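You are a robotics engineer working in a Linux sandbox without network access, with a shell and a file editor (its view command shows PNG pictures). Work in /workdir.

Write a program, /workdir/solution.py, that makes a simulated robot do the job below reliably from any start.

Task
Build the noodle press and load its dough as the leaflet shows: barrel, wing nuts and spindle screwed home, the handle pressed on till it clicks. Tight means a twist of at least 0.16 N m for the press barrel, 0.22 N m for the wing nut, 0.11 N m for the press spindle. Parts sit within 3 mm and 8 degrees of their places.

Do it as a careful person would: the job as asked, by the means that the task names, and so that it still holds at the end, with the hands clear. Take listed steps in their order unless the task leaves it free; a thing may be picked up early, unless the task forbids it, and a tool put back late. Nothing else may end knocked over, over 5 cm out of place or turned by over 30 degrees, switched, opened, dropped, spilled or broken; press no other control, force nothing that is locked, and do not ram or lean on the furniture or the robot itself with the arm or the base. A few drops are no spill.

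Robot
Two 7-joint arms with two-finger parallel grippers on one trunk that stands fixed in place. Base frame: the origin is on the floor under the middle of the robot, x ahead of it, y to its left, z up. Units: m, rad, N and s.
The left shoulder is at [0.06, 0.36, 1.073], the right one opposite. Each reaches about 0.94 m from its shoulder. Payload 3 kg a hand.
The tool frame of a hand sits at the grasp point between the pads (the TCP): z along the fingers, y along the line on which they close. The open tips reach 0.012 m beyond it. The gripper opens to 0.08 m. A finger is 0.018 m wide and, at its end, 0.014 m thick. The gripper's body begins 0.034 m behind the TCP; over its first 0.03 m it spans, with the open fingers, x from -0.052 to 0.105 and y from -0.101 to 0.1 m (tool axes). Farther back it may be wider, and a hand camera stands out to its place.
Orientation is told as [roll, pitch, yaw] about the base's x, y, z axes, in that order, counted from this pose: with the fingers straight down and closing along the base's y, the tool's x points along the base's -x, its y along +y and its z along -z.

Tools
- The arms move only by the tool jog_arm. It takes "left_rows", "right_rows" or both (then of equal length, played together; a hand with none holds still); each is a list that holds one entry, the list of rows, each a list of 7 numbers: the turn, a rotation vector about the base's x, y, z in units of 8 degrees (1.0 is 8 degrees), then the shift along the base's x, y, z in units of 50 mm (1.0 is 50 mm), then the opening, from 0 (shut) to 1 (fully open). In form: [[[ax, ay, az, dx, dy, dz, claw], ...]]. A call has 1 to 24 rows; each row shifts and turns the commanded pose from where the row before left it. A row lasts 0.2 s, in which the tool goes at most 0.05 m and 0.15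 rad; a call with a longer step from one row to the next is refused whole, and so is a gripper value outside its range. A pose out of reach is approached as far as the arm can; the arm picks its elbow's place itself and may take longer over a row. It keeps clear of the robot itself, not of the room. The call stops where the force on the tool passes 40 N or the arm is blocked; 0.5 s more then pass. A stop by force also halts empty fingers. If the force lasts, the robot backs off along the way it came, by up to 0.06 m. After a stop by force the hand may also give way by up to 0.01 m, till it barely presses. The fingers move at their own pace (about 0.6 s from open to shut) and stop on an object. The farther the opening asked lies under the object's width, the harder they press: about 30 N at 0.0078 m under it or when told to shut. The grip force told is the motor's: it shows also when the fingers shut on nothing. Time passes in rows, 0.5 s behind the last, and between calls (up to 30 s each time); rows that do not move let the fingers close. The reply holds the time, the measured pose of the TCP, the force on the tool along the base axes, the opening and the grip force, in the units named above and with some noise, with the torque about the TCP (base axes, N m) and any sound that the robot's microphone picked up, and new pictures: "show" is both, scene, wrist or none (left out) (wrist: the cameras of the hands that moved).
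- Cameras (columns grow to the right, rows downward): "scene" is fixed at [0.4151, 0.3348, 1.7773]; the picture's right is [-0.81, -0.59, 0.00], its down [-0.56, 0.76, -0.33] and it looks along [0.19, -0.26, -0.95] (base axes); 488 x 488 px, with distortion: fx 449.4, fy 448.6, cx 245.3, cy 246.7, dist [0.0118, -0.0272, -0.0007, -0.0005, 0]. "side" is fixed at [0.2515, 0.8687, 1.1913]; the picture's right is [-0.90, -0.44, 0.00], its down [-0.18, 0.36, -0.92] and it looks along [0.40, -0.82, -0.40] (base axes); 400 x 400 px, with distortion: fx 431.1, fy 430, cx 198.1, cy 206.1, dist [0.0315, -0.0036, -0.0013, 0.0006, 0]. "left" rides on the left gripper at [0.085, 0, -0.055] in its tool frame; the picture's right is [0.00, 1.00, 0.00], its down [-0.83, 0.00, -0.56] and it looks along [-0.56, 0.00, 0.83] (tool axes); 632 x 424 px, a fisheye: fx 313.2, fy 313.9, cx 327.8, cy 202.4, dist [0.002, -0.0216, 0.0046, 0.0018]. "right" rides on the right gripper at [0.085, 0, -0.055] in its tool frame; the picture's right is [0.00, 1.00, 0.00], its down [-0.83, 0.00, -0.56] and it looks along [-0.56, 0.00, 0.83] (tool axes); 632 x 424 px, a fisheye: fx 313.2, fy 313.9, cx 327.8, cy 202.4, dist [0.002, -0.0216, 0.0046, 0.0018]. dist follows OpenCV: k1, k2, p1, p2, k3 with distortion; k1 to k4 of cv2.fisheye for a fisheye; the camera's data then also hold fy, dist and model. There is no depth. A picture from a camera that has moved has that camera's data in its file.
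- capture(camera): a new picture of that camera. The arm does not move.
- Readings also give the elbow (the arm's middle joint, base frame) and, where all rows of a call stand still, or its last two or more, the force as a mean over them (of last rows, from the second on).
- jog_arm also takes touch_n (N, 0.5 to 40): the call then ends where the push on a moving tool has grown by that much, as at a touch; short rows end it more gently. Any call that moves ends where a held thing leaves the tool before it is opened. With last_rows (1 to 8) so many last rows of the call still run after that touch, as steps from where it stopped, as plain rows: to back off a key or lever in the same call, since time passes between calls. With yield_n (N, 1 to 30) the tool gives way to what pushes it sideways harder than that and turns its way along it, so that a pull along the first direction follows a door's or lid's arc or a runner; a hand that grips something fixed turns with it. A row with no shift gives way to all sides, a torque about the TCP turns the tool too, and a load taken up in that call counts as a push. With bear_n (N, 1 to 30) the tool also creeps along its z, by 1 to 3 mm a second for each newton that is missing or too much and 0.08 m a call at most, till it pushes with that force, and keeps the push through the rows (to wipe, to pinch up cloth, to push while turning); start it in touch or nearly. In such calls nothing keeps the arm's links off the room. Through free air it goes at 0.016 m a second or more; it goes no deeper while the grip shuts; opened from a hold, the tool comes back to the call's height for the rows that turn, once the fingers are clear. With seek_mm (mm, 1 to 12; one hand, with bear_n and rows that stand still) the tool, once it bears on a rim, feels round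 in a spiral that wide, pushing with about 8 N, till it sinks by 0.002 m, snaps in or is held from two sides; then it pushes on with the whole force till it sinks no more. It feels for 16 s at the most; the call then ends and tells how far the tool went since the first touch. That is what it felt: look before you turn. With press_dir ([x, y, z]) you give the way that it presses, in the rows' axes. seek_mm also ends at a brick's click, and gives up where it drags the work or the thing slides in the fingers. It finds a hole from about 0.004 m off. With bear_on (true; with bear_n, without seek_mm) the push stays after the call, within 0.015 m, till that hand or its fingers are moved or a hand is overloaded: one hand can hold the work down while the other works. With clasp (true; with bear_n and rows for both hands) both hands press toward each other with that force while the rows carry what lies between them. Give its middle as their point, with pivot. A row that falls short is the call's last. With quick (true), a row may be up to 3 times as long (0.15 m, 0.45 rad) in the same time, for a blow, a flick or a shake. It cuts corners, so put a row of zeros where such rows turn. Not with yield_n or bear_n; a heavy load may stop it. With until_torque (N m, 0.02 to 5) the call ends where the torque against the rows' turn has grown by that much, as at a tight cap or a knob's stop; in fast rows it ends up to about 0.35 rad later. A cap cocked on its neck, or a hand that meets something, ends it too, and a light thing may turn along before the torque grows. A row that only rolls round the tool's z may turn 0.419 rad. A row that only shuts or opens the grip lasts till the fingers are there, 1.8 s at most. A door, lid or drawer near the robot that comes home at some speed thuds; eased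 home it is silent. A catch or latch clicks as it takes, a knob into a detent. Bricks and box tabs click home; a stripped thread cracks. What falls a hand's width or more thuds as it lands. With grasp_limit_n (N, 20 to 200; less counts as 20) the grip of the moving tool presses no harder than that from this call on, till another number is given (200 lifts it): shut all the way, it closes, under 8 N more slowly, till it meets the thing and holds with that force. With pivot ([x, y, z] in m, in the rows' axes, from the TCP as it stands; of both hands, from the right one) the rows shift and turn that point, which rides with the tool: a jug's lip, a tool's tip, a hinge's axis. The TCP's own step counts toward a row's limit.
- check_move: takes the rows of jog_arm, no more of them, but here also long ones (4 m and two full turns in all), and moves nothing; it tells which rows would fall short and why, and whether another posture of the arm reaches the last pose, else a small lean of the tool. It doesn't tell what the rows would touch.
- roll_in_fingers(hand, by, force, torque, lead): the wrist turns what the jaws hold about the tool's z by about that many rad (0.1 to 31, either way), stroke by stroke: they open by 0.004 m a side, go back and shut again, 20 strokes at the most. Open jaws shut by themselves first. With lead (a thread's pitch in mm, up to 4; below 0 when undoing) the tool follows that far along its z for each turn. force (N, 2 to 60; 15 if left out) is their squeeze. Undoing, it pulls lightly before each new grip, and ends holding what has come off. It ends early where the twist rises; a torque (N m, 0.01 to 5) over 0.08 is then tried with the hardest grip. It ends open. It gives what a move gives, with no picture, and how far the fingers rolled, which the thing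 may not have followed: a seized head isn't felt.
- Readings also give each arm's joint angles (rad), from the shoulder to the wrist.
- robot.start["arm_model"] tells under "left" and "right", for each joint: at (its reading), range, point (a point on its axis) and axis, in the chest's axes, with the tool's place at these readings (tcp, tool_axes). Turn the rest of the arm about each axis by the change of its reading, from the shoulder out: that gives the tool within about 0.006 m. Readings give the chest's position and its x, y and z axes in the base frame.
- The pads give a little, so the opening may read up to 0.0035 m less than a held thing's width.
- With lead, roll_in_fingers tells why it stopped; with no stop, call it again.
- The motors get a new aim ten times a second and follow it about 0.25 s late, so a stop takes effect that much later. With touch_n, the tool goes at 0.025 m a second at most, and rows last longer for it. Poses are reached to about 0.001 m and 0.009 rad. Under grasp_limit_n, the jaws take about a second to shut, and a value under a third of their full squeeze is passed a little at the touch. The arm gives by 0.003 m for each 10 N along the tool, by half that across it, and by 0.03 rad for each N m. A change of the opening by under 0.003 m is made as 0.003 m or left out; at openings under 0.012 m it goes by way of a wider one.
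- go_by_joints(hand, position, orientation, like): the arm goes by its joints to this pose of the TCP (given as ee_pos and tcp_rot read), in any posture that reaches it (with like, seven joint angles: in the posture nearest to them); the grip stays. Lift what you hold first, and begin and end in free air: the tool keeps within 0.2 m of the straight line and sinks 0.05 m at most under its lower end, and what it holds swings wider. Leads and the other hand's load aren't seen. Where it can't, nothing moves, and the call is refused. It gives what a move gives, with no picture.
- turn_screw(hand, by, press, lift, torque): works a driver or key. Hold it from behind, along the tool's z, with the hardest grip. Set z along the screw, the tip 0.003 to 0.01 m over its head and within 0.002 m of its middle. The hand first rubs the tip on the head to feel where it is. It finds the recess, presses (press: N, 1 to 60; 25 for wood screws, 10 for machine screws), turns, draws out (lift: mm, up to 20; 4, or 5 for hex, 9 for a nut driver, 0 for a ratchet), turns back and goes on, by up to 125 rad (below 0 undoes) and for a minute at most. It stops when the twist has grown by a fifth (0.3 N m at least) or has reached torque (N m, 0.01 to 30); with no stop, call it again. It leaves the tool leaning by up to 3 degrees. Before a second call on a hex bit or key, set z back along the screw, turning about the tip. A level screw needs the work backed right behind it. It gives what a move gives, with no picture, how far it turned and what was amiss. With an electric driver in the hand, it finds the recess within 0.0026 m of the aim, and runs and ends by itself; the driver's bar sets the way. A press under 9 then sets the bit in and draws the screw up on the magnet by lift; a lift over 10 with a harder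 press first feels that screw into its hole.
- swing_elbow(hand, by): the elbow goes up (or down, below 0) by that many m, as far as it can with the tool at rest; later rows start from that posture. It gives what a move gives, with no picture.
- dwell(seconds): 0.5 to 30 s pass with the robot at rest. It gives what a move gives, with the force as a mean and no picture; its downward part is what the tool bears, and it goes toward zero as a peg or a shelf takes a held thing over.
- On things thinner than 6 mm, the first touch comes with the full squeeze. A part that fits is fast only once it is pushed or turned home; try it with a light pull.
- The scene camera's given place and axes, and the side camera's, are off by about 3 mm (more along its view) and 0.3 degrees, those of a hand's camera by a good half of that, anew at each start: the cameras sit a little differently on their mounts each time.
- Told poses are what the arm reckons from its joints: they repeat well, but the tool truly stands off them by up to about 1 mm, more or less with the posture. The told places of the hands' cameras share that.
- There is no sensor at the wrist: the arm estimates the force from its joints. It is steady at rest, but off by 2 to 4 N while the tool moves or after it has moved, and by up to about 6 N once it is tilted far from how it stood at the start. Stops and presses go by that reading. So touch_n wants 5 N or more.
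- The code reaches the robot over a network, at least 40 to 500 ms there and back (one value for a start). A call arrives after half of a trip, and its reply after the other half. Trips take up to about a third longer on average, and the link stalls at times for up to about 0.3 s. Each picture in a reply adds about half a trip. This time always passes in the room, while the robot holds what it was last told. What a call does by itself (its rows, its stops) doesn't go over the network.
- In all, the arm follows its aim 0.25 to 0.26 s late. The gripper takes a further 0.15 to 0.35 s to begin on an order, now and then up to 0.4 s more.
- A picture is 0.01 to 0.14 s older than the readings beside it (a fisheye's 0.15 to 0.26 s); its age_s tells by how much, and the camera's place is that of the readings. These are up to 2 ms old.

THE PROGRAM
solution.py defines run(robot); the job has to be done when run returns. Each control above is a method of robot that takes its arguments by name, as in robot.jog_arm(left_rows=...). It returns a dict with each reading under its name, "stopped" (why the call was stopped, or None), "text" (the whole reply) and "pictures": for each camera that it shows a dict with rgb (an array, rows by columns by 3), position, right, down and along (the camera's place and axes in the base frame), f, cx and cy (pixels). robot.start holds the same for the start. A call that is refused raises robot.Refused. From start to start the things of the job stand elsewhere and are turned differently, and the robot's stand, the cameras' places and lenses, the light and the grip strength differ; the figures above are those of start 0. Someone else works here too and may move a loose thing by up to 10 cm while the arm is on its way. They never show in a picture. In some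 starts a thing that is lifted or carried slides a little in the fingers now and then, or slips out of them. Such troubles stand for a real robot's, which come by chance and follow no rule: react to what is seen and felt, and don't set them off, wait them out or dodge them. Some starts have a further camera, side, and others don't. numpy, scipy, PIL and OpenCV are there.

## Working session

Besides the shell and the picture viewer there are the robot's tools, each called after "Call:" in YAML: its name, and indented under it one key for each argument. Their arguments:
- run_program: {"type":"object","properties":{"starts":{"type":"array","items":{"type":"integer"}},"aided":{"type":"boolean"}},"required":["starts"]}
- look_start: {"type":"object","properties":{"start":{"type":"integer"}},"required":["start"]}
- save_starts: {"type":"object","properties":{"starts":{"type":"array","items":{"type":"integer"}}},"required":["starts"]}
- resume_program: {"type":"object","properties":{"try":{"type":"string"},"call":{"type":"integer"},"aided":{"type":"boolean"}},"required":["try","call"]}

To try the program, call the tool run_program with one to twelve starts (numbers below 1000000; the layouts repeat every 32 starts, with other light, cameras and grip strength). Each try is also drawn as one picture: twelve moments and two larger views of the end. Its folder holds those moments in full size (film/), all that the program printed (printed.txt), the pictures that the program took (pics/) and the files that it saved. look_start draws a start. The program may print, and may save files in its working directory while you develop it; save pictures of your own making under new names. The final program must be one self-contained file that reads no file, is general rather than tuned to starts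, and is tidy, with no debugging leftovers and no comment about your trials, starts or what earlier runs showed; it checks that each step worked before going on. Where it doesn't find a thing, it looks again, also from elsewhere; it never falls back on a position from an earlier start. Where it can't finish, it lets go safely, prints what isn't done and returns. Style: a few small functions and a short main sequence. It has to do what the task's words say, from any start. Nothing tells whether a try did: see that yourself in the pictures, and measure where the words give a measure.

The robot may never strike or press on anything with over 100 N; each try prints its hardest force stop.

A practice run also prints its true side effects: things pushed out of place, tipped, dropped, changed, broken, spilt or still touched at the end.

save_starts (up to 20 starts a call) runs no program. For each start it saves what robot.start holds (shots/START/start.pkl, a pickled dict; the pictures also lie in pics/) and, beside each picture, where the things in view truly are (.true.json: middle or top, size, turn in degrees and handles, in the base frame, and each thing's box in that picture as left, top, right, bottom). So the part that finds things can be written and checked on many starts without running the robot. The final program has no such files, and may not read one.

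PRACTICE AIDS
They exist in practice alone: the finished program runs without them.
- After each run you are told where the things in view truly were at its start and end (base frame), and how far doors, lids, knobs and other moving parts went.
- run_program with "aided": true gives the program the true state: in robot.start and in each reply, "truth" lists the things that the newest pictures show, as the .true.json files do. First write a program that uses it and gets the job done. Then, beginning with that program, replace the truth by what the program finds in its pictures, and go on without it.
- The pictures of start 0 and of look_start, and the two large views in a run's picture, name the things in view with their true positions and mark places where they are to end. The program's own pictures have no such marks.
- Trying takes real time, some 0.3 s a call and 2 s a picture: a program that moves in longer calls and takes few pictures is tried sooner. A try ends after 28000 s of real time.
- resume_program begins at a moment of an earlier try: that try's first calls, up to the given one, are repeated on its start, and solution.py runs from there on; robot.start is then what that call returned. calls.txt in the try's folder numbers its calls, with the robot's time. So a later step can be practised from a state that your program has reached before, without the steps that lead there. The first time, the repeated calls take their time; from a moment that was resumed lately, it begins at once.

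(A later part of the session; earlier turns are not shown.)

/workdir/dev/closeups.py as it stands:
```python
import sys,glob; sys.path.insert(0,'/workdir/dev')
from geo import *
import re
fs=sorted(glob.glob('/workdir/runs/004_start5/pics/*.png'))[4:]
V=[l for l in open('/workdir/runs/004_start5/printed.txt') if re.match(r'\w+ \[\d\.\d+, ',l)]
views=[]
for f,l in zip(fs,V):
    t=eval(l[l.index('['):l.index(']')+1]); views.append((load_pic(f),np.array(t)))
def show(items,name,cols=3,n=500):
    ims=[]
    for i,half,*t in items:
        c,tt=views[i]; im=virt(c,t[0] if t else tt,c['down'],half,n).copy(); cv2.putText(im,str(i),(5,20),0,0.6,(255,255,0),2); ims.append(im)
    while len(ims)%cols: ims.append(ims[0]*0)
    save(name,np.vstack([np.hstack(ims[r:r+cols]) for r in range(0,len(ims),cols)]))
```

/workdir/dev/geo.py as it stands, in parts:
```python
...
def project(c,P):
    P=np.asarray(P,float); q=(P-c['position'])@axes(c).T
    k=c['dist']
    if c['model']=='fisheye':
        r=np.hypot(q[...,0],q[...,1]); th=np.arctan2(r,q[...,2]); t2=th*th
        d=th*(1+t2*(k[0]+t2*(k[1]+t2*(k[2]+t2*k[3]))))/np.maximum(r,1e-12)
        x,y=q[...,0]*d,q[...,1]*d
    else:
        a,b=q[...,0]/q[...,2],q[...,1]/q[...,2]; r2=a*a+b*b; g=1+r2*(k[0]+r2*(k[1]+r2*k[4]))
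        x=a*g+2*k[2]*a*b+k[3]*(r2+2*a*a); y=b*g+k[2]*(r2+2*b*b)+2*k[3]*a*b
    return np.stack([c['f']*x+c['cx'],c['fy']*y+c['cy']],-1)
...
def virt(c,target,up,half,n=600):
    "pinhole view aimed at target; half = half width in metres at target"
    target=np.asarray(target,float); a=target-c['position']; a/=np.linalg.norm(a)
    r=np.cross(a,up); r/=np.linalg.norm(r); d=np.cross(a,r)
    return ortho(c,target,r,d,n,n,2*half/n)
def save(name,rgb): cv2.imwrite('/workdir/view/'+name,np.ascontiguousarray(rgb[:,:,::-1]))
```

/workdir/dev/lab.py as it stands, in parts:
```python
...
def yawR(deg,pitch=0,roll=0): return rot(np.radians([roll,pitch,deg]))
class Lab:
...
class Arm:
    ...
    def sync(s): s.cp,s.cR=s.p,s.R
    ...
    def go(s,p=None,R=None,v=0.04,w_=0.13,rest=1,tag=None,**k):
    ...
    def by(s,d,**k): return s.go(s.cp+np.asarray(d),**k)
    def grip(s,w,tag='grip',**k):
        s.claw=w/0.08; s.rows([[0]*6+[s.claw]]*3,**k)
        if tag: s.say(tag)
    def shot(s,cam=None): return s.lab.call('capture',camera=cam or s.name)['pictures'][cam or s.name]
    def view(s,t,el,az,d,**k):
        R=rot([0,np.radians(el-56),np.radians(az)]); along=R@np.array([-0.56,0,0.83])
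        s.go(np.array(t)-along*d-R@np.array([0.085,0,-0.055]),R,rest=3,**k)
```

View /workdir/view/t.png

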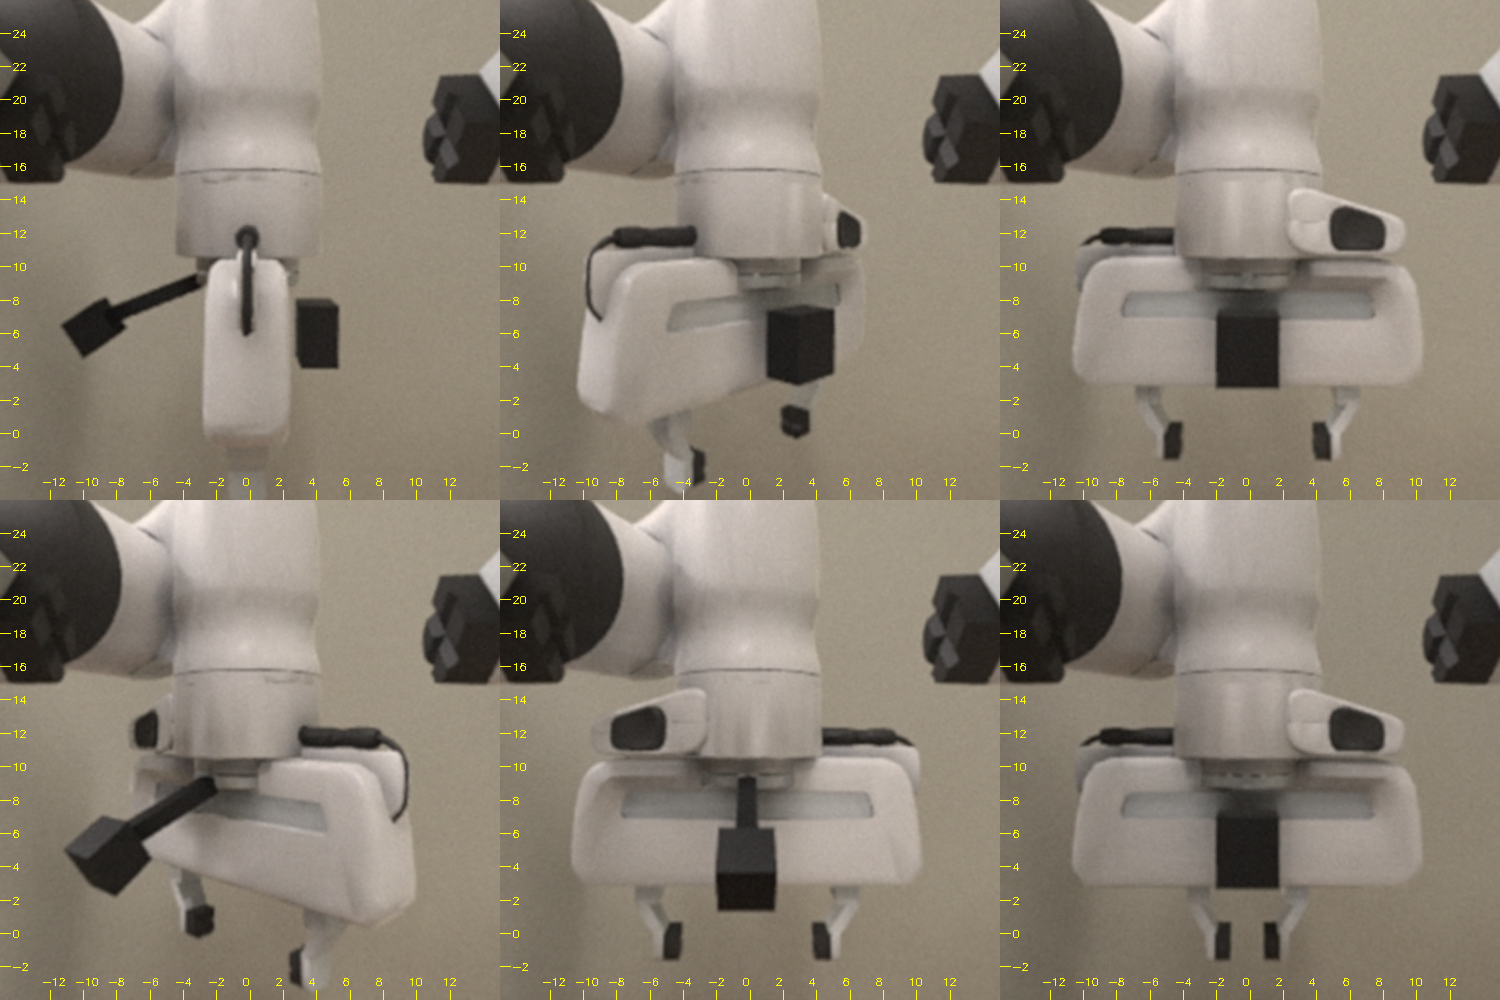

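```bash
cd /workdir
cat > dev/vis.py <<'E'
import numpy as np, cv2
from collections import namedtuple
from scipy.spatial.transform import Rotation

def turn(w): return Rotation.from_rotvec(w).as_matrix()
def pose(p=(0,0,0),R=None):
    T=np.eye(4); T[:3,3]=p
    if R is not None: T[:3,:3]=R
    return T
def upright(x,y,z,yaw=0): return pose((x,y,z),turn([0,0,yaw]))
def apply(T,P): return np.asarray(P)@T[:3,:3].T+T[:3,3]
inv=np.linalg.inv
def unit(v): return v/np.maximum(np.linalg.norm(v,axis=-1,keepdims=True),1e-12)

class View:
    def __init__(s,pic,mount=np.zeros(6)):
        s.pic=pic
        u,_,vt=np.linalg.svd(np.array([pic['right'],pic['down'],pic['along']]).T)
        s.told=pose(pic['position'],u@vt)
        s.image=cv2.GaussianBlur(pic['rgb'].astype(np.float32),(0,0),0.6)
        s.blockers=[]
        s.mount(mount)
    def mount(s,m):
        s.T=s.told@pose(m[:3],turn(m[3:])); s.eye=s.T[:3,3]
    def project(s,P):
        c=s.pic; q=(P-s.eye)@s.T[:3,:3]; k=c['dist']
        r=np.maximum(np.hypot(q[...,0],q[...,1]),1e-12); th=np.arctan2(r,q[...,2])
        if c['model']=='fisheye':
            d=th*np.polyval([*k[::-1],1],th*th)
        else:
            t=np.tan(np.minimum(th,0.9)); d=t*np.polyval([k[1],k[0],1],t*t)
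        return q[...,:2]*(d/r)[...,None]*[c['f'],c['fy']]+[c['cx'],c['cy']]
    def sample(s,uv):
        uv=uv.astype(np.float32)
        return cv2.remap(s.image,uv[...,0],uv[...,1],cv2.INTER_CUBIC,borderMode=cv2.BORDER_REPLICATE)

class Round(namedtuple('Round','r z0 z1 bore x edges',defaults=(0,0,'tisb'))):
    def holds(s,P,m):
        r=np.hypot(P[...,0]-s.x,P[...,1])
        return (r<s.r+m)&(r>=s.bore-m if s.bore else True)&(P[...,2]>s.z0-m)&(P[...,2]<s.z1+m)
    def outline(s,eye,step):
        out=[]
        for key,r,z in (('t',s.r,s.z1),('i',s.bore,s.z1),('b',s.r,s.z0)):
            if key in s.edges and r:
                a=np.linspace(0,2*np.pi,max(20,int(2*np.pi*r/step)),endpoint=False); c,n=np.cos(a),np.sin(a)
                out.append(np.c_[s.x+r*c,r*n,z+0*a,-n,c,0*a])
        d=np.hypot(eye[0]-s.x,eye[1])
        if 's' in s.edges and d>s.r*1.2:
            for sg in (-1,1):
                a=np.arctan2(eye[1],eye[0]-s.x)+sg*np.arccos(s.r/d); xy=[s.x+s.r*np.cos(a),s.r*np.sin(a)]
                out.append(line([*xy,s.z0],[*xy,s.z1],step))
        return out
class Block(namedtuple('Block','hx hy z0 z1 x y edges',defaults=(0,0,'tsb'))):
    def holds(s,P,m):
        return (abs(P[...,0]-s.x)<s.hx+m)&(abs(P[...,1]-s.y)<s.hy+m)&(P[...,2]>s.z0-m)&(P[...,2]<s.z1+m)
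    def outline(s,eye,step):
        c=[(s.x+a*s.hx,s.y+b*s.hy) for a,b in ((1,1),(-1,1),(-1,-1),(1,-1))]; out=[]
        for a,b in zip(c,c[1:]+c[:1]):
            for key,p,q in (('t',(*a,s.z1),(*b,s.z1)),('b',(*a,s.z0),(*b,s.z0)),('s',(*a,s.z0),(*a,s.z1))):
                if key in s.edges: out.append(line(p,q,step))
        return out
def line(a,b,step):
    a,b=np.array(a,float),np.array(b,float); n=max(1,int(np.linalg.norm(b-a)/step))
    return np.c_[a+(b-a)*((np.arange(n)+.5)/n)[:,None],np.tile(unit(b-a),(n,1))]
REACH=np.r_[np.arange(.0012,.02,.001),np.arange(.02,.2,.003)]
def visible(view,shape,T,P,others=()):
    gap=np.linalg.norm(view.eye-P,axis=1)
    rays=P[:,None]+unit(view.eye-P)[:,None]*np.minimum(REACH,gap[:,None]-.02)[...,None]
    ok=np.ones(len(P),bool)
    for solids,where,m in [(shape,T,-.0002)]+[(a,b,0) for a,b in others]+[(a,b,.001) for a,b in view.blockers]:
        Q=apply(inv(where),rays)
        for s in solids: ok&=~s.holds(Q,m).any(1)
    uv=view.project(P); h,w=view.image.shape[:2]
    return ok&(uv>5).all(1)&(uv<[w-6,h-6]).all(1)&(np.hypot(uv[:,0]-view.pic['cx'],uv[:,1]-view.pic['cy'])<320)
def edges(view,shape,T,step=0.0015):
    eye=apply(inv(T),view.eye)
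    return np.vstack([e for s in shape for e in s.outline(eye,step)])
def search(view,E,T,sigma):
    P=apply(T,E[:,:3]); uv=view.project(P)
    t=view.project(P+E[:,3:]@T[:3,:3].T*1e-4)-uv; t=unit(t); n=t[:,::-1]*[1,-1]
    s=np.arange(-np.ceil(2.5*sigma+1),np.ceil(2.5*sigma+1)+.01,.5)
    prof=sum(view.sample(uv[:,None]+n[:,None]*s[:,None]+t[:,None]*k) for k in (-1,0,1))/3
    g=np.linalg.norm(prof[:,2:]-prof[:,:-2],axis=2); s=s[1:-1]
    peak=(g[:,1:-1]>=g[:,2:])&(g[:,1:-1]>g[:,:-2])
    val=peak*g[:,1:-1]/(g[:,1:-1]+10)*np.exp(-.5*(s[1:-1]/sigma)**2)
    i=val.argmax(1)+1; k=np.arange(len(i)); a,b,c=g[k,i-1],g[k,i],g[k,i+1]
    off=s[i]+.25*(a-c)/np.minimum(a-2*b+c,-1e-6)*peak[k,i-1]
    return uv+n*off[:,None],n,peak[k,i-1]*np.clip((b-2.5)/12,0,1),off
E
cat > dev/measure.py <<'E'
import sys; sys.path.insert(0,'/workdir/dev')
from vis import *
import geo
def solve(items,views,x0,prior,sigmas=(4,3,2,2,1.5,1,1,1,1,1)):
    """items: list of (fn(x)->(shape,T), view indices); x: dict; mount in keys m0..m5"""
    keys=list(prior); x=dict(x0)
    def setm(x):
        for v in views: v.mount(np.array([x['m%d'%i] for i in range(6)]))
    for sg in sigmas:
        setm(x); obs=[]
        for fn,idx in items:
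            sh,T=fn(x)
            for i in idx:
                v=views[i]; E=edges(v,sh,T); ok=visible(v,sh,T,apply(T,E[:,:3]))
                q,n,w,off=search(v,E,T,sg); obs.append((fn,v,q,n,w*ok,len(E)))
        def res(x):
            setm(x); out=[]
            for fn,v,q,n,w,N in obs:
                sh,T=fn(x); E=edges(v,sh,T)
                out.append(((v.project(apply(T,E[:,:3]))-q)*n).sum(1) if len(E)==N else np.full(N,np.nan))
            return np.concatenate(out)
        W=np.concatenate([o[4] for o in obs]); r=res(x); J=[]
        for k in keys:
            d=(res({**x,k:x[k]+1e-8})-r)/1e-8; J.append(np.nan_to_num(d))
        J=np.array(J).T; dx=np.zeros(len(keys)); P=np.array([1/prior[k]**2 for k in keys]); e=np.array([x[k]-x0[k] for k in keys])
        for _ in range(5):
            w=W/(1+((r+J@dx)/(0.4*sg))**2)
            dx=-np.linalg.solve(J.T@(J*w[:,None])+np.diag(P),J.T@(w*r)+P*e)
        for k,d in zip(keys,dx): x[k]+=d
    setm(x); print('rms',np.sqrt((w*r*r).sum()/w.sum()))
    return x
def overlay(v,things,target,half,n=400):
    c=dict(v.pic); c['position']=v.eye; c['right'],c['down'],c['along']=v.T[:3,:3].T
    im=geo.virt(c,target,c['down'],half,n).copy()
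    a=unit(np.array(target)-v.eye); r=unit(np.cross(a,c['down'])); d=np.cross(a,r); D=np.linalg.norm(np.array(target)-v.eye)
    for sh,T in things:
        E=edges(v,sh,T); P=apply(T,E[:,:3]); P=P[visible(v,sh,T,P)]-v.eye
        uv=np.c_[P@r,P@d]/(P@a)[:,None]*D/(2*half/n)+n/2
        for p in uv: cv2.circle(im,(int(round(p[0]*4)),int(round(p[1]*4))),3,(0,255,255),-1,cv2.LINE_AA,2)
    return im
def sheet(ims,name,cols=4):
    ims=list(ims)
    while len(ims)%cols: ims.append(ims[0]*0)
    geo.save(name,np.vstack([np.hstack(ims[r:r+cols]) for r in range(0,len(ims),cols)]))
E
cat > dev/m1.py <<'E'
from measure import *
from closeups import views as V
views=[View(c) for c,t in V]
x=dict(m0=0,m1=0,m2=0,m3=0,m4=0,m5=0); pr={'m%d'%i:(0.002 if i<3 else 0.003) for i in range(6)}
def add(**k):
    for a,b in k.items(): x[a]=b; pr[a]=0.03 if a.endswith('yaw') else 0.003
add(cx=.402,cy=.374,cyaw=-np.pi/2,c_t=.008,c_r=.034,c_b=.030,c_b2=.028,c_h=.005,c_hx=.06,c_in=.02,c_top=.019,c_hw=.034,c_l=.075,c_seat=.008)
cr=lambda x:([Block(x['c_l'],x['c_hw'],0,x['c_t']),Round(x['c_r'],x['c_t'],x['c_top'],x['c_b'],0,'ti'),Round(x['c_h'],x['c_t'],x['c_t'],0,x['c_hx'],'t'),Round(x['c_h'],x['c_t'],x['c_t'],0,-x['c_hx'],'t'),Round(x['c_in'],x['c_seat'],x['c_seat'],0,0,'t')],upright(x['cx'],x['cy'],.753,x['cyaw']))
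add(dx=.403,dy=.246,d_r=.0265,d_z=.003)
di=lambda x:([Round(x['d_r'],0,x['d_z'],0,0,'t')],upright(x['dx'],x['dy'],.753))
add(bx=.5,by=.275,b_r=.027,b_R=.0285,b_in=.024,b_top=.06,b_z=.043)
ba=lambda x:([Round(x['b_r'],0,x['b_z'],0,0,'sb'),Round(x['b_R'],x['b_z'],x['b_top']-.003,0,0,'s'),Round(x['b_R']-.001,x['b_z'],x['b_top'],x['b_in'],0,'ti')],upright(x['bx'],x['by'],.744))
add(wx=.505,wy=.41,w_r=.045,w_in=.043,w_top=.036,w_z=0.002)
bo=lambda x:([Round(x['w_r'],x['w_z'],x['w_top'],x['w_in'])],upright(x['wx'],x['wy'],.744))
add(gx=.488,gy=.496,gyaw=np.radians(-176),g_t=.01,g_r=.013,g_in=.007,g_h=.005,g_hx=.06,g_top=.018,g_hw=.015,g_l=.075)
br=lambda x:([Block(x['g_l'],x['g_hw'],0,x['g_t']),Round(x['g_r'],x['g_t'],x['g_top'],x['g_in']),Round(x['g_h'],x['g_t'],x['g_t'],0,x['g_hx'],'t'),Round(x['g_h'],x['g_t'],x['g_t'],0,-x['g_hx'],'t')],upright(x['gx'],x['gy'],.74,x['gyaw']))
add(sx=.526,sy=.063,syaw=np.radians(-95),s_t=.01,s_l=.085,s_w=.055,s_px=.06,s_R=.008,s_sh=.056,s_r=.004,s_top=.184,s_ring=.0405,s_rz=.012)
st=lambda x:([Block(x['s_l'],x['s_w'],0,x['s_t']),Round(x['s_ring'],0,x['s_rz'],0,0,'t')]+[q for s in (-1,1) for q in (Round(x['s_R'],x['s_t'],x['s_sh'],0,s*x['s_px']),Round(x['s_r'],x['s_sh'],x['s_top'],0,s*x['s_px'],'ts'))],upright(x['sx'],x['sy'],.74,x['syaw']))
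items=[(cr,[0,1,10]),(di,[2,3,10]),(ba,[4,5,11]),(bo,[6,7,12]),(br,[8,9,12]),(st,[13,14,15,16])]
x=solve(items,views,x,pr)
print({k:round(v*1000,2) for k,v in x.items()})
sheet([overlay(views[i],[f(x)],t,h) for i,f,t,h in [(0,cr,V[0][1],.07),(1,cr,V[1][1],.05),(11,ba,V[11][1],.045),(12,bo,[.505,.41,.76],.055),(12,br,V[12][1],.05),(13,st,[.526,.123,.775],.05),(14,st,[.531,.123,.91],.025),(16,st,V[16][1],.09)]],'t.png')
E
cd dev; time python3 m1.py
```

```text
rms 0.36824169361353326
{'m0': np.float64(0.44), 'm1': np.float64(-0.0), 'm2': np.float64(-2.8), 'm3': np.float64(-4.4), 'm4': np.float64(2.86), 'm5': np.float64(-0.03), 'cx': np.float64(402.23), 'cy': np.float64(375.13), 'cyaw': np.float64(-1564.2), 'c_t': np.float64(7.09), 'c_r': np.float64(32.85), 'c_b': np.float64(29.45), 'c_b2': np.float64(28.0), 'c_h': np.float64(4.56), 'c_hx': np.float64(60.22), 'c_in': np.float64(19.1), 'c_top': np.float64(18.46), 'c_hw': np.float64(34.05), 'c_l': np.float64(75.0), 'c_seat': np.float64(6.87), 'dx': np.float64(403.24), 'dy': np.float64(247.04), 'd_r': np.float64(25.98), 'd_z': np.float64(1.6), 'bx': np.float64(500.19), 'by': np.float64(275.46), 'b_r': np.float64(27.29), 'b_R': np.float64(27.65), 'b_in': np.float64(24.85), 'b_top': np.float64(59.49), 'b_z': np.float64(43.0), 'wx': np.float64(505.24), 'wy': np.float64(410.42), 'w_r': np.float64(44.54), 'w_in': np.float64(44.5), 'w_top': np.float64(36.15), 'w_z': np.float64(4.8), 'gx': np.float64(488.38), 'gy': np.float64(496.58), 'gyaw': np.float64(-3063.89), 'g_t': np.float64(9.42), 'g_r': np.float64(12.69), 'g_in': np.float64(7.8), 'g_h': np.float64(4.64), 'g_hx': np.float64(60.07), 'g_top': np.float64(17.6), 'g_hw': np.float64(15.05), 'g_l': np.float64(74.88), 'sx': np.float64(526.34), 'sy': np.float64(64.21), 'syaw': np.float64(-1663.84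), 's_t': np.float64(9.62), 's_l': np.float64(84.01), 's_w': np.float64(54.42), 's_px': np.float64(60.16), 's_R': np.float64(7.82), 's_sh': np.float64(58.58), 's_r': np.float64(3.76), 's_top': np.float64(183.48), 's_ring': np.float64(39.27), 's_rz': np.float64(10.77)}
real	0m13.311s
user	0m14.201s
sys	0m0.428s
```

View /workdir/view/t.png

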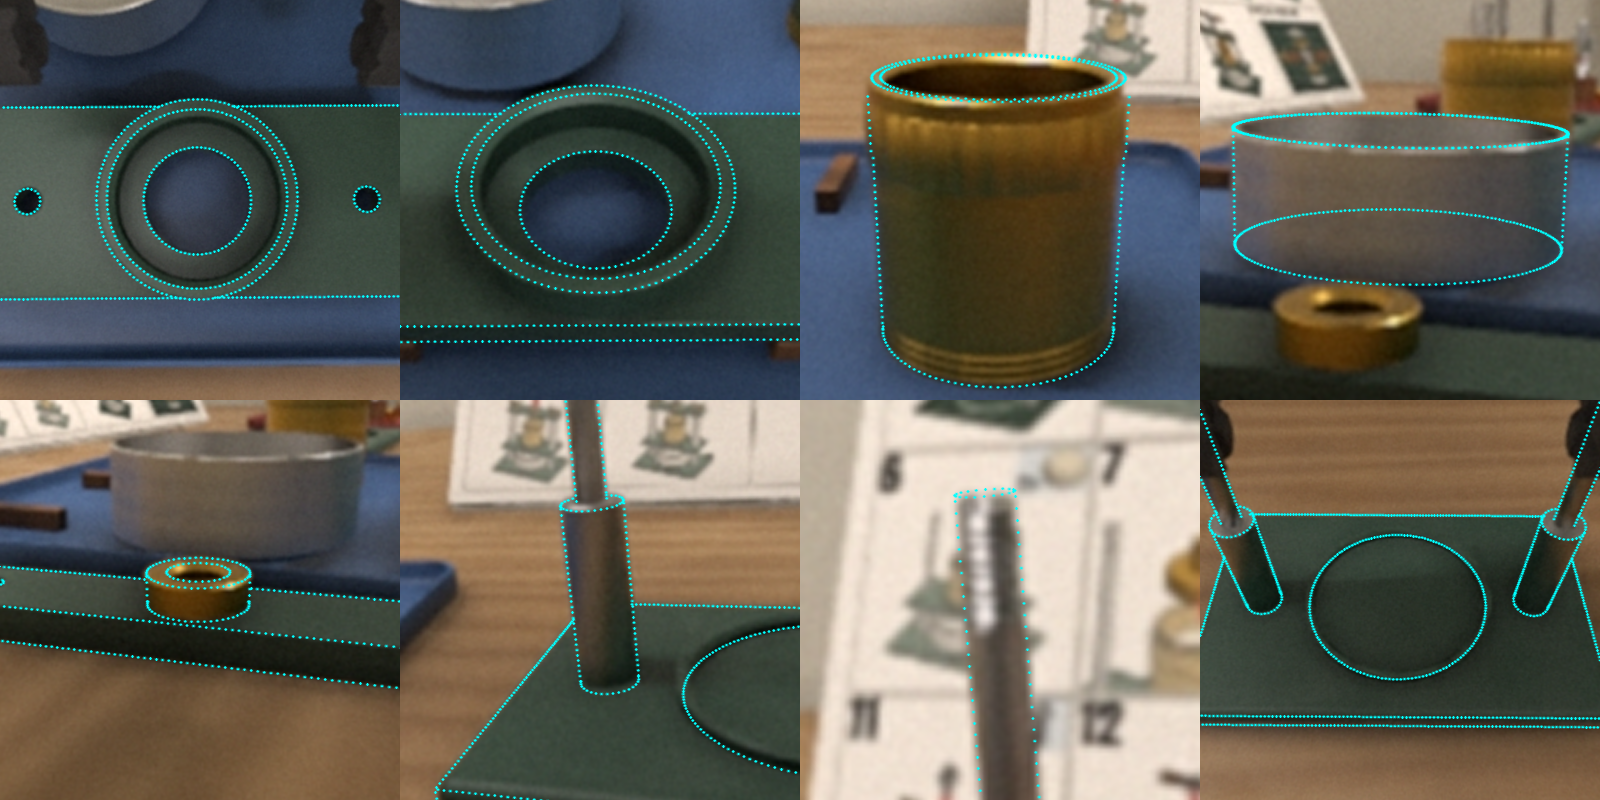

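```bash
cd /workdir
cat > dev/m2.py <<'E'
from measure import *
from closeups import views as V
views=[View(c) for c,t in V]
x=dict(m0=0,m1=0,m2=0,m3=0,m4=0,m5=0); pr={'m%d'%i:(0.002 if i<3 else 0.003) for i in range(6)}
def add(**k):
    for a,b in k.items(): x[a]=b; pr[a]=0.03 if a.endswith('yaw') else 0.003
add(ox=0,oy=0)
U=lambda x,a,b:upright(a+x['ox'],b+x['oy'],.744,-np.pi/2)
add(d_r=.0215,d_z1=.021,d_z0=.003)
do=lambda y:lambda x:([Round(x['d_r'],x['d_z0'],x['d_z1'],0,0,'tsb')],U(x,.4,y))
add(p_r=.023,p_t=.010,p_k=.008,p_top=.029)
pi=lambda x:([Round(x['p_r'],0,x['p_t']),Round(x['p_k'],x['p_t'],x['p_top'])],U(x,.4,-.285))
add(n_r=.0083,n_b=.004,n_t=.011,n_wy=.002,n_top=.02,n_x=.0145,n_hx=.003)
nu=lambda y:lambda x:([Round(x['n_r'],0,x['n_t'],x['n_b'])]+[Block(x['n_hx'],x['n_wy'],.008,x['n_top'],s*x['n_x'],0,'t') for s in (-1,1)],U(x,.49,y))
add(s_R=.014,s_z0=.046,s_z1=.062,s_h=.0048,s_top=.076,s_r=.0058,s_hr=.015,s_hz=.026)
sp=lambda x:([Round(x['s_R'],x['s_z0'],x['s_z1']),Round(x['s_h'],x['s_z1'],x['s_top'],0,0,'ts'),Round(x['s_r'],x['s_hz'],x['s_z0'],0,0,'s'),Round(x['s_hr'],0,x['s_hz'])],U(x,.515,-.205))
add(h_r=.012,h_b=.0058,h_t=.018,h_w=.0075,h_x=.04,h_hx=.016,h_z=.009)
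ha=lambda x:([Round(x['h_r'],0,x['h_t'],x['h_b'])]+[Block(x['h_hx'],x['h_w'],x['h_z'],x['h_z']+1e-5,s*x['h_x'],0,'t') for s in (-1,1)],U(x,.595,-.255))
add(t_r=.009,t_b=.005,t_top=.09)
tu=lambda y:lambda x:([Round(x['t_r'],0,x['t_top'],x['t_b'])],U(x,.595,y))
items=[(do(-.117),[17,18]),(do(-.192),[17,18]),(pi,[19,20]),(nu(-.115),[21,22,18]),(nu(-.28),[20,32]),(sp,[23,24,31,32]),(ha,[25,26,24,31]),(tu(-.11),[27,28]),(tu(-.165),[27,28,31])]
x=solve(items,views,x,pr)
print({k:float(round(v*1000,2)) for k,v in x.items()})
sheet([overlay(views[i],[f(x)],t,h) for i,f,t,h in [(18,do(-.117),[.4,-.117,.756],.035),(20,pi,[.4,-.285,.756],.035),(22,nu(-.115),V[22][1],.025),(21,nu(-.115),V[22][1],.025),(31,sp,[.515,-.205,.785],.045),(26,ha,V[26][1],.06),(28,tu(-.11),[.595,-.11,.80],.045),(27,tu(-.11),[.595,-.11,.834],.02)]],'t.png')
E
cd dev; time python3 m2.py
```

```text
rms 0.369412214943359
{'m0': -0.26, 'm1': 0.92, 'm2': 0.94, 'm3': -1.57, 'm4': -1.7, 'm5': -0.1, 'ox': -0.06, 'oy': -2.18, 'd_r': 20.97, 'd_z1': 19.72, 'd_z0': 4.44, 'p_r': 22.89, 'p_t': 10.55, 'p_k': 7.96, 'p_top': 29.05, 'n_r': 8.1, 'n_b': 4.08, 'n_t': 10.83, 'n_wy': 1.6, 'n_top': 19.57, 'n_x': 14.18, 'n_hx': 3.23, 's_R': 13.57, 's_z0': 48.13, 's_z1': 61.22, 's_h': 3.74, 's_top': 75.79, 's_r': 5.37, 's_hr': 15.94, 's_hz': 24.89, 'h_r': 11.83, 'h_b': 5.45, 'h_t': 17.61, 'h_w': 7.95, 'h_x': 40.8, 'h_hx': 16.35, 'h_z': 11.92, 't_r': 8.85, 't_b': 6.02, 't_top': 90.05}
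real	0m8.031s
user	0m8.755s
sys	0m0.323s
```

View /workdir/view/t.png

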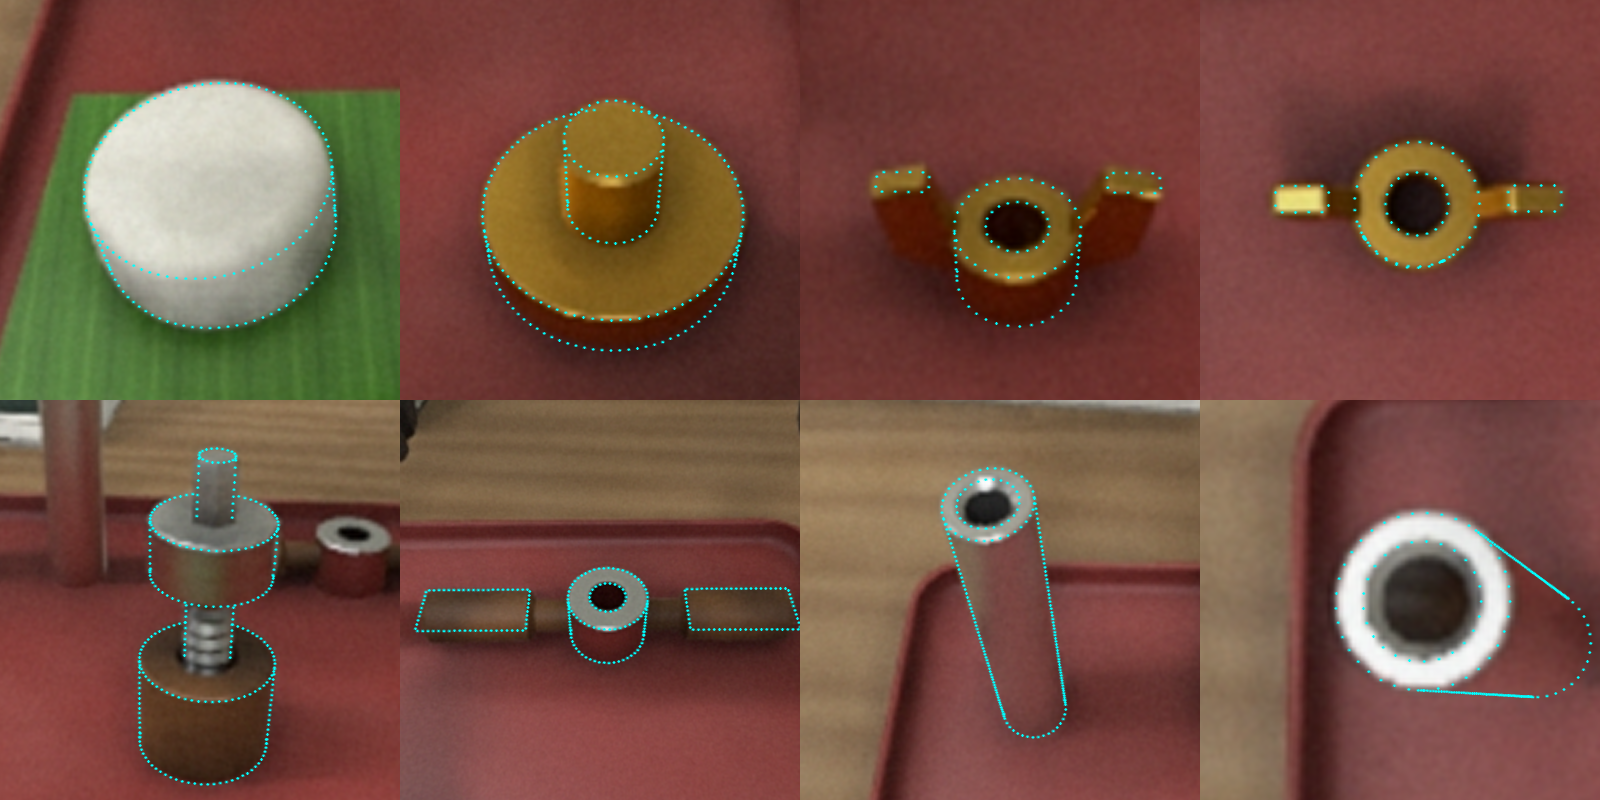

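```bash
cd /workdir
cat > solution.py <<'E'
import sys; sys.path.insert(0,'/workdir/dev')
from lab import *
S=np.array([0.5263,0.0637]); SY=-95.3
u=np.array([np.cos(np.radians(SY)),np.sin(np.radians(SY))]); n=np.array([-u[1],u[0]])
def fine(A,p):
    A.go(p,rest=2); A.by(np.array(p)-A.p,rest=2,tag='fine')
def run(robot):
    lab=Lab(robot); L=Arm(lab,'left'); R=Arm(lab,'right')
    if robot.start['time']==0 and robot.start['left_ee_pos'][0]>0.65:
        c=np.array([0.798,-0.041])
        print(robot.check_move(left_rows=[[[0,0,0,6,0,-4,1]]]))
        print(robot.check_move(left_rows=[[[0,0,0,0,0,-2,1]]]))
        L.go([c[0]-0.042,c[1],0.96],yawR(0,-10),tag='over')
        L.go([c[0]-0.042,c[1],0.775],v=0.02,tag='low'); L.shot(); L.shot('side')
        L.by([0,0,-0.02],v=0.004,touch_n=6,tag='touch')
        L.go(rest=4,bear_n=15,tag='bear'); L.sync()
        L.by([-0.04,0,0],v=0.004,bear_n=15,tag='drag'); L.sync(); L.shot('side')
        L.go(L.cp+[-0.02,0,0],yawR(15,-10),v=0.004,w_=0.03,bear_n=15,tag='turn'); L.sync()
        L.by([0,0,0.2],tag='up')
        return
    # bowl
    L.claw=0.02/0.08
    L.go([0.505-0.044,0.41,0.86],yawR(-90)); L.go([0.505-0.044,0.41,0.772],v=0.02,tag='at bowl'); L.grip(0)
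    L.by([0,0,0.2],rest=3,tag='lifted'); L.shot()
    L.go([*(S-0.044*n),0.972],yawR(SY)); L.go([*(S-0.044*n),0.79],v=0.02,tag='above'); L.shot(); L.shot('side')
    L.by([0,0,-0.02],v=0.002,touch_n=6,tag='touch'); L.grip(0.016); L.by([0,0,0.2],v=0.02)
    # cradle
    L.claw=1
    L.go([0.402,0.3745,0.97],yawR(-52)); fine(L,[0.402,0.3745,0.785]); L.by([0,0,-0.0115],v=0.004,tag='at cradle'); L.grip(0)
    L.by([0,0,0.2],rest=3,tag='lifted'); L.shot()
    L.go([*S,0.97],yawR(SY+38)); fine(L,[*S,0.95]); L.shot(); L.shot('side')
    L.by([0,0,-0.02],v=0.002,touch_n=6,tag='thread')
    L.by([0,0,-0.125],v=0.006,touch_n=8,tag='down'); L.shot('side'); L.grip(0.08); L.by([0,0,0.16],v=0.02,tag='up')
    # disc
    L.go([0.403,0.2465,0.97],yawR(-52)); fine(L,[0.403,0.2465,0.785]); L.grip(0.065); L.go([0.403,0.2465,0.766],v=0.004,tag='at disc'); L.grip(0)
    L.by([0,0,0.2],rest=3,tag='lifted'); L.shot()
    L.go([*S,0.97],yawR(SY+38)); fine(L,[*S,0.84]); L.shot()
    L.by([0,0,-0.03],v=0.002,touch_n=6,tag='touch'); L.grip(0.062); L.by([0,0,0.03],v=0.02,tag='up'); L.shot(); L.by([0,0,0.12])
    # barrel
    L.claw=1
    L.go([0.5,0.2753,0.97],yawR(-52)); fine(L,[0.5,0.2753,0.83]); L.go([0.5,0.2753,0.801],v=0.004,tag='at barrel'); L.grip(0)
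    L.by([0,0,0.2],rest=3,tag='lifted'); L.shot()
    L.go([*S,1.0],yawR(SY+38)); fine(L,[*S,0.885]); L.shot()
    L.by([0,0,-0.03],v=0.002,touch_n=6,tag='touch'); L.shot('side')
E
```

```text
(no output)
```

Call:
run_program:
  starts: [4,5]

```text
start 4: the program ran to its end; ended at 19 s after 12 calls; force stops 0; side effects: none; picture: runs/006_start4/film.png
truly, at the start (base frame, m): press stand middle [0.798, -0.041, 0.832], turned -88.0 degrees; noodle bowl middle [0.761, 0.327, 0.762], turned -88.0 degrees; barrel cradle middle [0.623, 0.082, 0.759], turned -61.0 degrees; noodle disc middle [0.663, 0.161, 0.755], turned -88.0 degrees; press piston middle [0.65, -0.385, 0.758], turned -90.0 degrees; press bridge middle [0.878, 0.157, 0.762], turned 57.0 degrees; dough lump middle [0.65, -0.217, 0.756], turned -90.0 degrees; spacer tube middle [0.845, -0.21, 0.789], turned -90.0 degrees; dough lump middle [0.65, -0.292, 0.756], turned -90.0 degrees; spacer tube middle [0.845, -0.265, 0.789], turned -90.0 degrees; press barrel middle [0.759, 0.192, 0.774], turned -88.0 degrees; wing nut middle [0.74, -0.215, 0.754], turned -90.0 degrees; wing nut middle [0.74, -0.38, 0.754], turned -90.0 degrees; press spindle middle [0.765, -0.305, 0.782], turned -90.0 degrees; press handle middle [0.845, -0.355, 0.753], turned -90.0 degrees; blue tray middle [0.745, 0.251, 0.746], turned -88.0 degrees
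truly, at the end (base frame, m): press stand middle [0.798, -0.041, 0.832], turned -88.0 degrees; noodle bowl middle [0.761, 0.327, 0.762], turned -88.0 degrees; barrel cradle middle [0.623, 0.082, 0.759], turned -61.0 degrees; noodle disc middle [0.663, 0.161, 0.755], turned -88.0 degrees; press piston middle [0.65, -0.385, 0.758], turned -90.0 degrees; press bridge middle [0.878, 0.157, 0.762], turned 57.0 degrees; dough lump middle [0.65, -0.217, 0.756], turned -90.0 degrees; spacer tube middle [0.845, -0.21, 0.789], turned -90.0 degrees; dough lump middle [0.65, -0.292, 0.756], turned -90.0 degrees; spacer tube middle [0.845, -0.265, 0.789], turned -90.0 degrees; press barrel middle [0.759, 0.192, 0.774], turned -88.0 degrees; wing nut middle [0.74, -0.215, 0.754], turned -90.0 degrees; wing nut middle [0.74, -0.38, 0.754], turned -90.0 degrees; press spindle middle [0.765, -0.305, 0.782], turned -90.0 degrees; press handle middle [0.845, -0.355, 0.753], turned -90.0 degrees; red tray middle [0.745, -0.3, 0.755], turned -90.0 degrees
{'stopped': None, 'text': 'left hand would fall short: row 1 (row 1: the arm is stretched; short by 0.186 m and 0.0 rad; no clear posture reaches the last pose from here)', 'left hand would fall short': 'row 1 (row 1: the arm is stretched; short by 0.186 m and 0.0 rad; no clear posture reaches the last pose from here)', 'pictures': {}}
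{'stopped': None, 'text': 'every row is in reach', 'every row is in reach': '', 'pictures': {}}
#1 over t=2.6 left p=[0.7557, -0.041, 0.9592] r=[0.002, -0.173, 0.002] F=[-0.5, -1.5, -0.6] T=[-0.01, -0.02, 0.14] w=0.0799 g=0.1 q7=0.59 
#2 low t=5.6 left p=[0.7559, -0.0417, 0.7751] r=[0.0, -0.173, 0.002] F=[0.4, 0.5, -1.4] T=[-0.23, 0.0, 0.08] w=0.0799 g=0.0 q7=0.62 
#5 touch t=8.5 left p=[0.7561, -0.042, 0.7661] r=[0.0, -0.173, 0.002] F=[-2.1, 0.8, -0.1] T=[-0.26, -0.29, 0.08] w=0.0799 g=0.1 q7=0.62 stopped in row 5 (left hand): the force on the tool changed by as much as was asked; the commanded pose now lies on the row's line, as far along as the tool got
#6 bear t=10.3 left p=[0.7575, -0.043, 0.7659] r=[0.0, -0.175, 0.003] F=[-6.4, 2.5, 14.2] T=[-0.15, -0.02, 0.15] w=0.0799 g=0.1 q7=0.62 
#7 drag t=13.5 left p=[0.7222, -0.0414, 0.7539] r=[0.0, -0.178, 0.002] F=[1.6, 2.2, 10.4] T=[-0.09, 0.03, 0.13] w=0.0799 g=0.0 q7=0.66 
#9 turn t=16.8 left p=[0.7124, -0.0393, 0.754] r=[0.0, -0.19, 0.244] F=[18.1, 4.1, 19.7] T=[0.39, -0.14, -0.24] w=0.0796 g=0.1 q7=0.92 
#10 up t=18.9 left p=[0.7017, -0.0408, 0.9383] r=[0.001, -0.171, 0.255] F=[-1.1, 1.1, -0.7] T=[-0.24, -0.24, 0.09] w=0.0799 g=0.1 q7=0.89

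start 5: the program ran to its end; ended at 101 s after 59 calls; force stops 0; side effects: none; picture: runs/006_start5/film.png
truly, at the start (base frame, m): press stand middle [0.526, 0.063, 0.832], turned -95.0 degrees; noodle bowl middle [0.505, 0.41, 0.762], turned -90.0 degrees; barrel cradle middle [0.402, 0.374, 0.762], turned -90.0 degrees; noodle disc middle [0.403, 0.246, 0.755], turned -90.0 degrees; press piston middle [0.4, -0.285, 0.758], turned -90.0 degrees; press bridge middle [0.488, 0.496, 0.749], turned -176.0 degrees; dough lump middle [0.4, -0.117, 0.756], turned -90.0 degrees; spacer tube middle [0.595, -0.11, 0.789], turned -90.0 degrees; dough lump middle [0.4, -0.192, 0.756], turned -90.0 degrees; spacer tube middle [0.595, -0.165, 0.789], turned -90.0 degrees; press barrel middle [0.5, 0.275, 0.774], turned -90.0 degrees; wing nut middle [0.49, -0.115, 0.754], turned -90.0 degrees; wing nut middle [0.49, -0.28, 0.754], turned -90.0 degrees; press spindle middle [0.515, -0.205, 0.782], turned -90.0 degrees; press handle middle [0.595, -0.255, 0.753], turned -90.0 degrees; red tray middle [0.495, -0.2, 0.755], turned -90.0 degrees
truly, at the end (base frame, m): press stand middle [0.527, 0.063, 0.832], turned -94.0 degrees; noodle bowl middle [0.507, 0.355, 0.762], turned -87.0 degrees; barrel cradle middle [0.501, 0.276, 0.813], turned -97.0 degrees; noodle disc middle [0.424, 0.264, 0.752], turned -84.0 degrees; press piston middle [0.4, -0.285, 0.758], turned -90.0 degrees; press bridge middle [0.488, 0.496, 0.749], turned -176.0 degrees; dough lump middle [0.4, -0.117, 0.756], turned -90.0 degrees; spacer tube middle [0.595, -0.11, 0.789], turned -90.0 degrees; dough lump middle [0.4, -0.192, 0.756], turned -90.0 degrees;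 spacer tube middle [0.595, -0.165, 0.789], turned -90.0 degrees; press barrel middle [0.5, 0.275, 0.774], turned -94.0 degrees; wing nut middle [0.49, -0.115, 0.754], turned -90.0 degrees; wing nut middle [0.49, -0.28, 0.754], turned -90.0 degrees; press spindle middle [0.515, -0.205, 0.782], turned -90.0 degrees; press handle middle [0.595, -0.255, 0.753], turned -90.0 degrees; red tray middle [0.495, -0.2, 0.755], turned -90.0 degrees
 tool changed by as much as was asked; the commanded pose now lies on the row's line, as far along as the tool got
#28 grip t=45.6 left p=[0.5265, 0.0634, 0.9416] r=[0.0, -0.004, -1.004] F=[-2.6, -0.7, 1.9] T=[0.09, -0.32, 0.08] w=0.0800 g=0.0 q7=-0.37 
#29 up t=48.0 left p=[0.5264, 0.0637, 1.1016] r=[0.0, -0.004, -1.004] F=[-0.3, 1.3, 1.3] T=[-0.05, -0.05, -0.04] w=0.0800 g=0.0 q7=-0.44 
#32 fine t=53.5 left p=[0.4029, 0.2464, 0.7849] r=[0.009, 0.0, -0.906] F=[-0.7, 0.9, 2.5] T=[-0.1, -0.16, 0.07] w=0.0800 g=0.0 q7=-0.37 
#33 grip t=55.1 left p=[0.403, 0.2463, 0.7851] r=[0.009, 0.0, -0.906] F=[-0.8, 1.0, 0.2] T=[-0.07, -0.12, 0.1] w=0.0650 g=0.0 q7=-0.37 
#34 at disc t=57.0 left p=[0.4033, 0.2464, 0.7681] r=[0.02, -0.002, -0.906] F=[-4.0, 0.1, 4.0] T=[0.15, -0.69, 0.01] w=0.0650 g=0.1 q7=-0.32 
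#35 grip t=59.0 left p=[0.4037, 0.2463, 0.7688] r=[0.009, -0.004, -0.902] F=[-1.1, 0.7, 9.2] T=[0.13, -0.2, 0.01] w=0.0000 g=22.9 q7=-0.34 
#36 lifted t=61.3 left p=[0.4025, 0.2467, 0.9659] r=[0.007, -0.002, -0.902] F=[-0.3, 1.0, -0.7] T=[0.03, -0.17, 0.0] w=0.0000 g=23.7 q7=-0.71 
#40 fine t=66.6 left p=[0.5265, 0.0638, 0.8398] r=[0.005, 0.002, -0.997] F=[-0.9, 1.1, 1.3] T=[-0.06, -0.2, 0.01] w=0.0000 g=23.3 q7=-0.22 
#42 touch t=70.9 left p=[0.5269, 0.0633, 0.8092] r=[0.005, 0.002, -0.997] F=[-1.0, 0.0, 0.6] T=[0.08, -0.07, 0.06] w=0.0000 g=24.0 q7=-0.19 
#43 grip t=76.9 left p=[0.5259, 0.0628, 0.8091] r=[0.005, 0.002, -1.014] F=[-3.1, -0.7, -0.3] T=[0.11, 0.07, -0.45] w=0.0120 g=0.1 q7=-0.21 
#44 up t=78.4 left p=[0.5265, 0.0635, 0.8386] r=[0.007, 0.0, -1.0] F=[-1.1, -0.6, -4.0] T=[0.04, -0.08, -0.32] w=0.0125 g=0.0 q7=-0.22 
#49 fine t=85.1 left p=[0.5007, 0.2758, 0.8293] r=[0.007, 0.001, -0.904] F=[-1.5, 0.4, -0.3] T=[0.07, -0.26, -0.02] w=0.0130 g=0.1 q7=-0.60 
#50 at barrel t=87.6 left p=[0.5011, 0.2751, 0.8132] r=[0.005, 0.0, -0.908] F=[-8.2, 1.4, 31.7] T=[-0.03, 0.14, 0.07] w=0.0132 g=0.0 q7=-0.58 
#51 grip t=89.0 left p=[0.5001, 0.2756, 0.8017] r=[0.003, -0.002, -0.908] F=[0.5, 2.1, 0.9] T=[-0.13, -0.09, 0.1] w=0.0000 g=23.3 q7=-0.57 
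#52 lifted t=91.5 left p=[0.4995, 0.2754, 1.0014] r=[0.003, -0.002, -0.908] F=[0.0, 1.1, 1.2] T=[-0.06, -0.12, 0.02] w=0.0000 g=23.3 q7=-0.77 
#56 fine t=96.6 left p=[0.5267, 0.0639, 0.8852] r=[0.005, -0.002, -0.997] F=[-0.5, 0.9, -0.5] T=[-0.03, -0.16, 0.03] w=0.0000 g=23.9 q7=-0.28 
#58 touch t=100.9 left p=[0.527, 0.0636, 0.8549] r=[0.005, -0.002, -0.997] F=[-1.2, 0.2, 2.4] T=[0.07, -0.3, -0.01] w=0.0000 g=23.4 q7=-0.24
```

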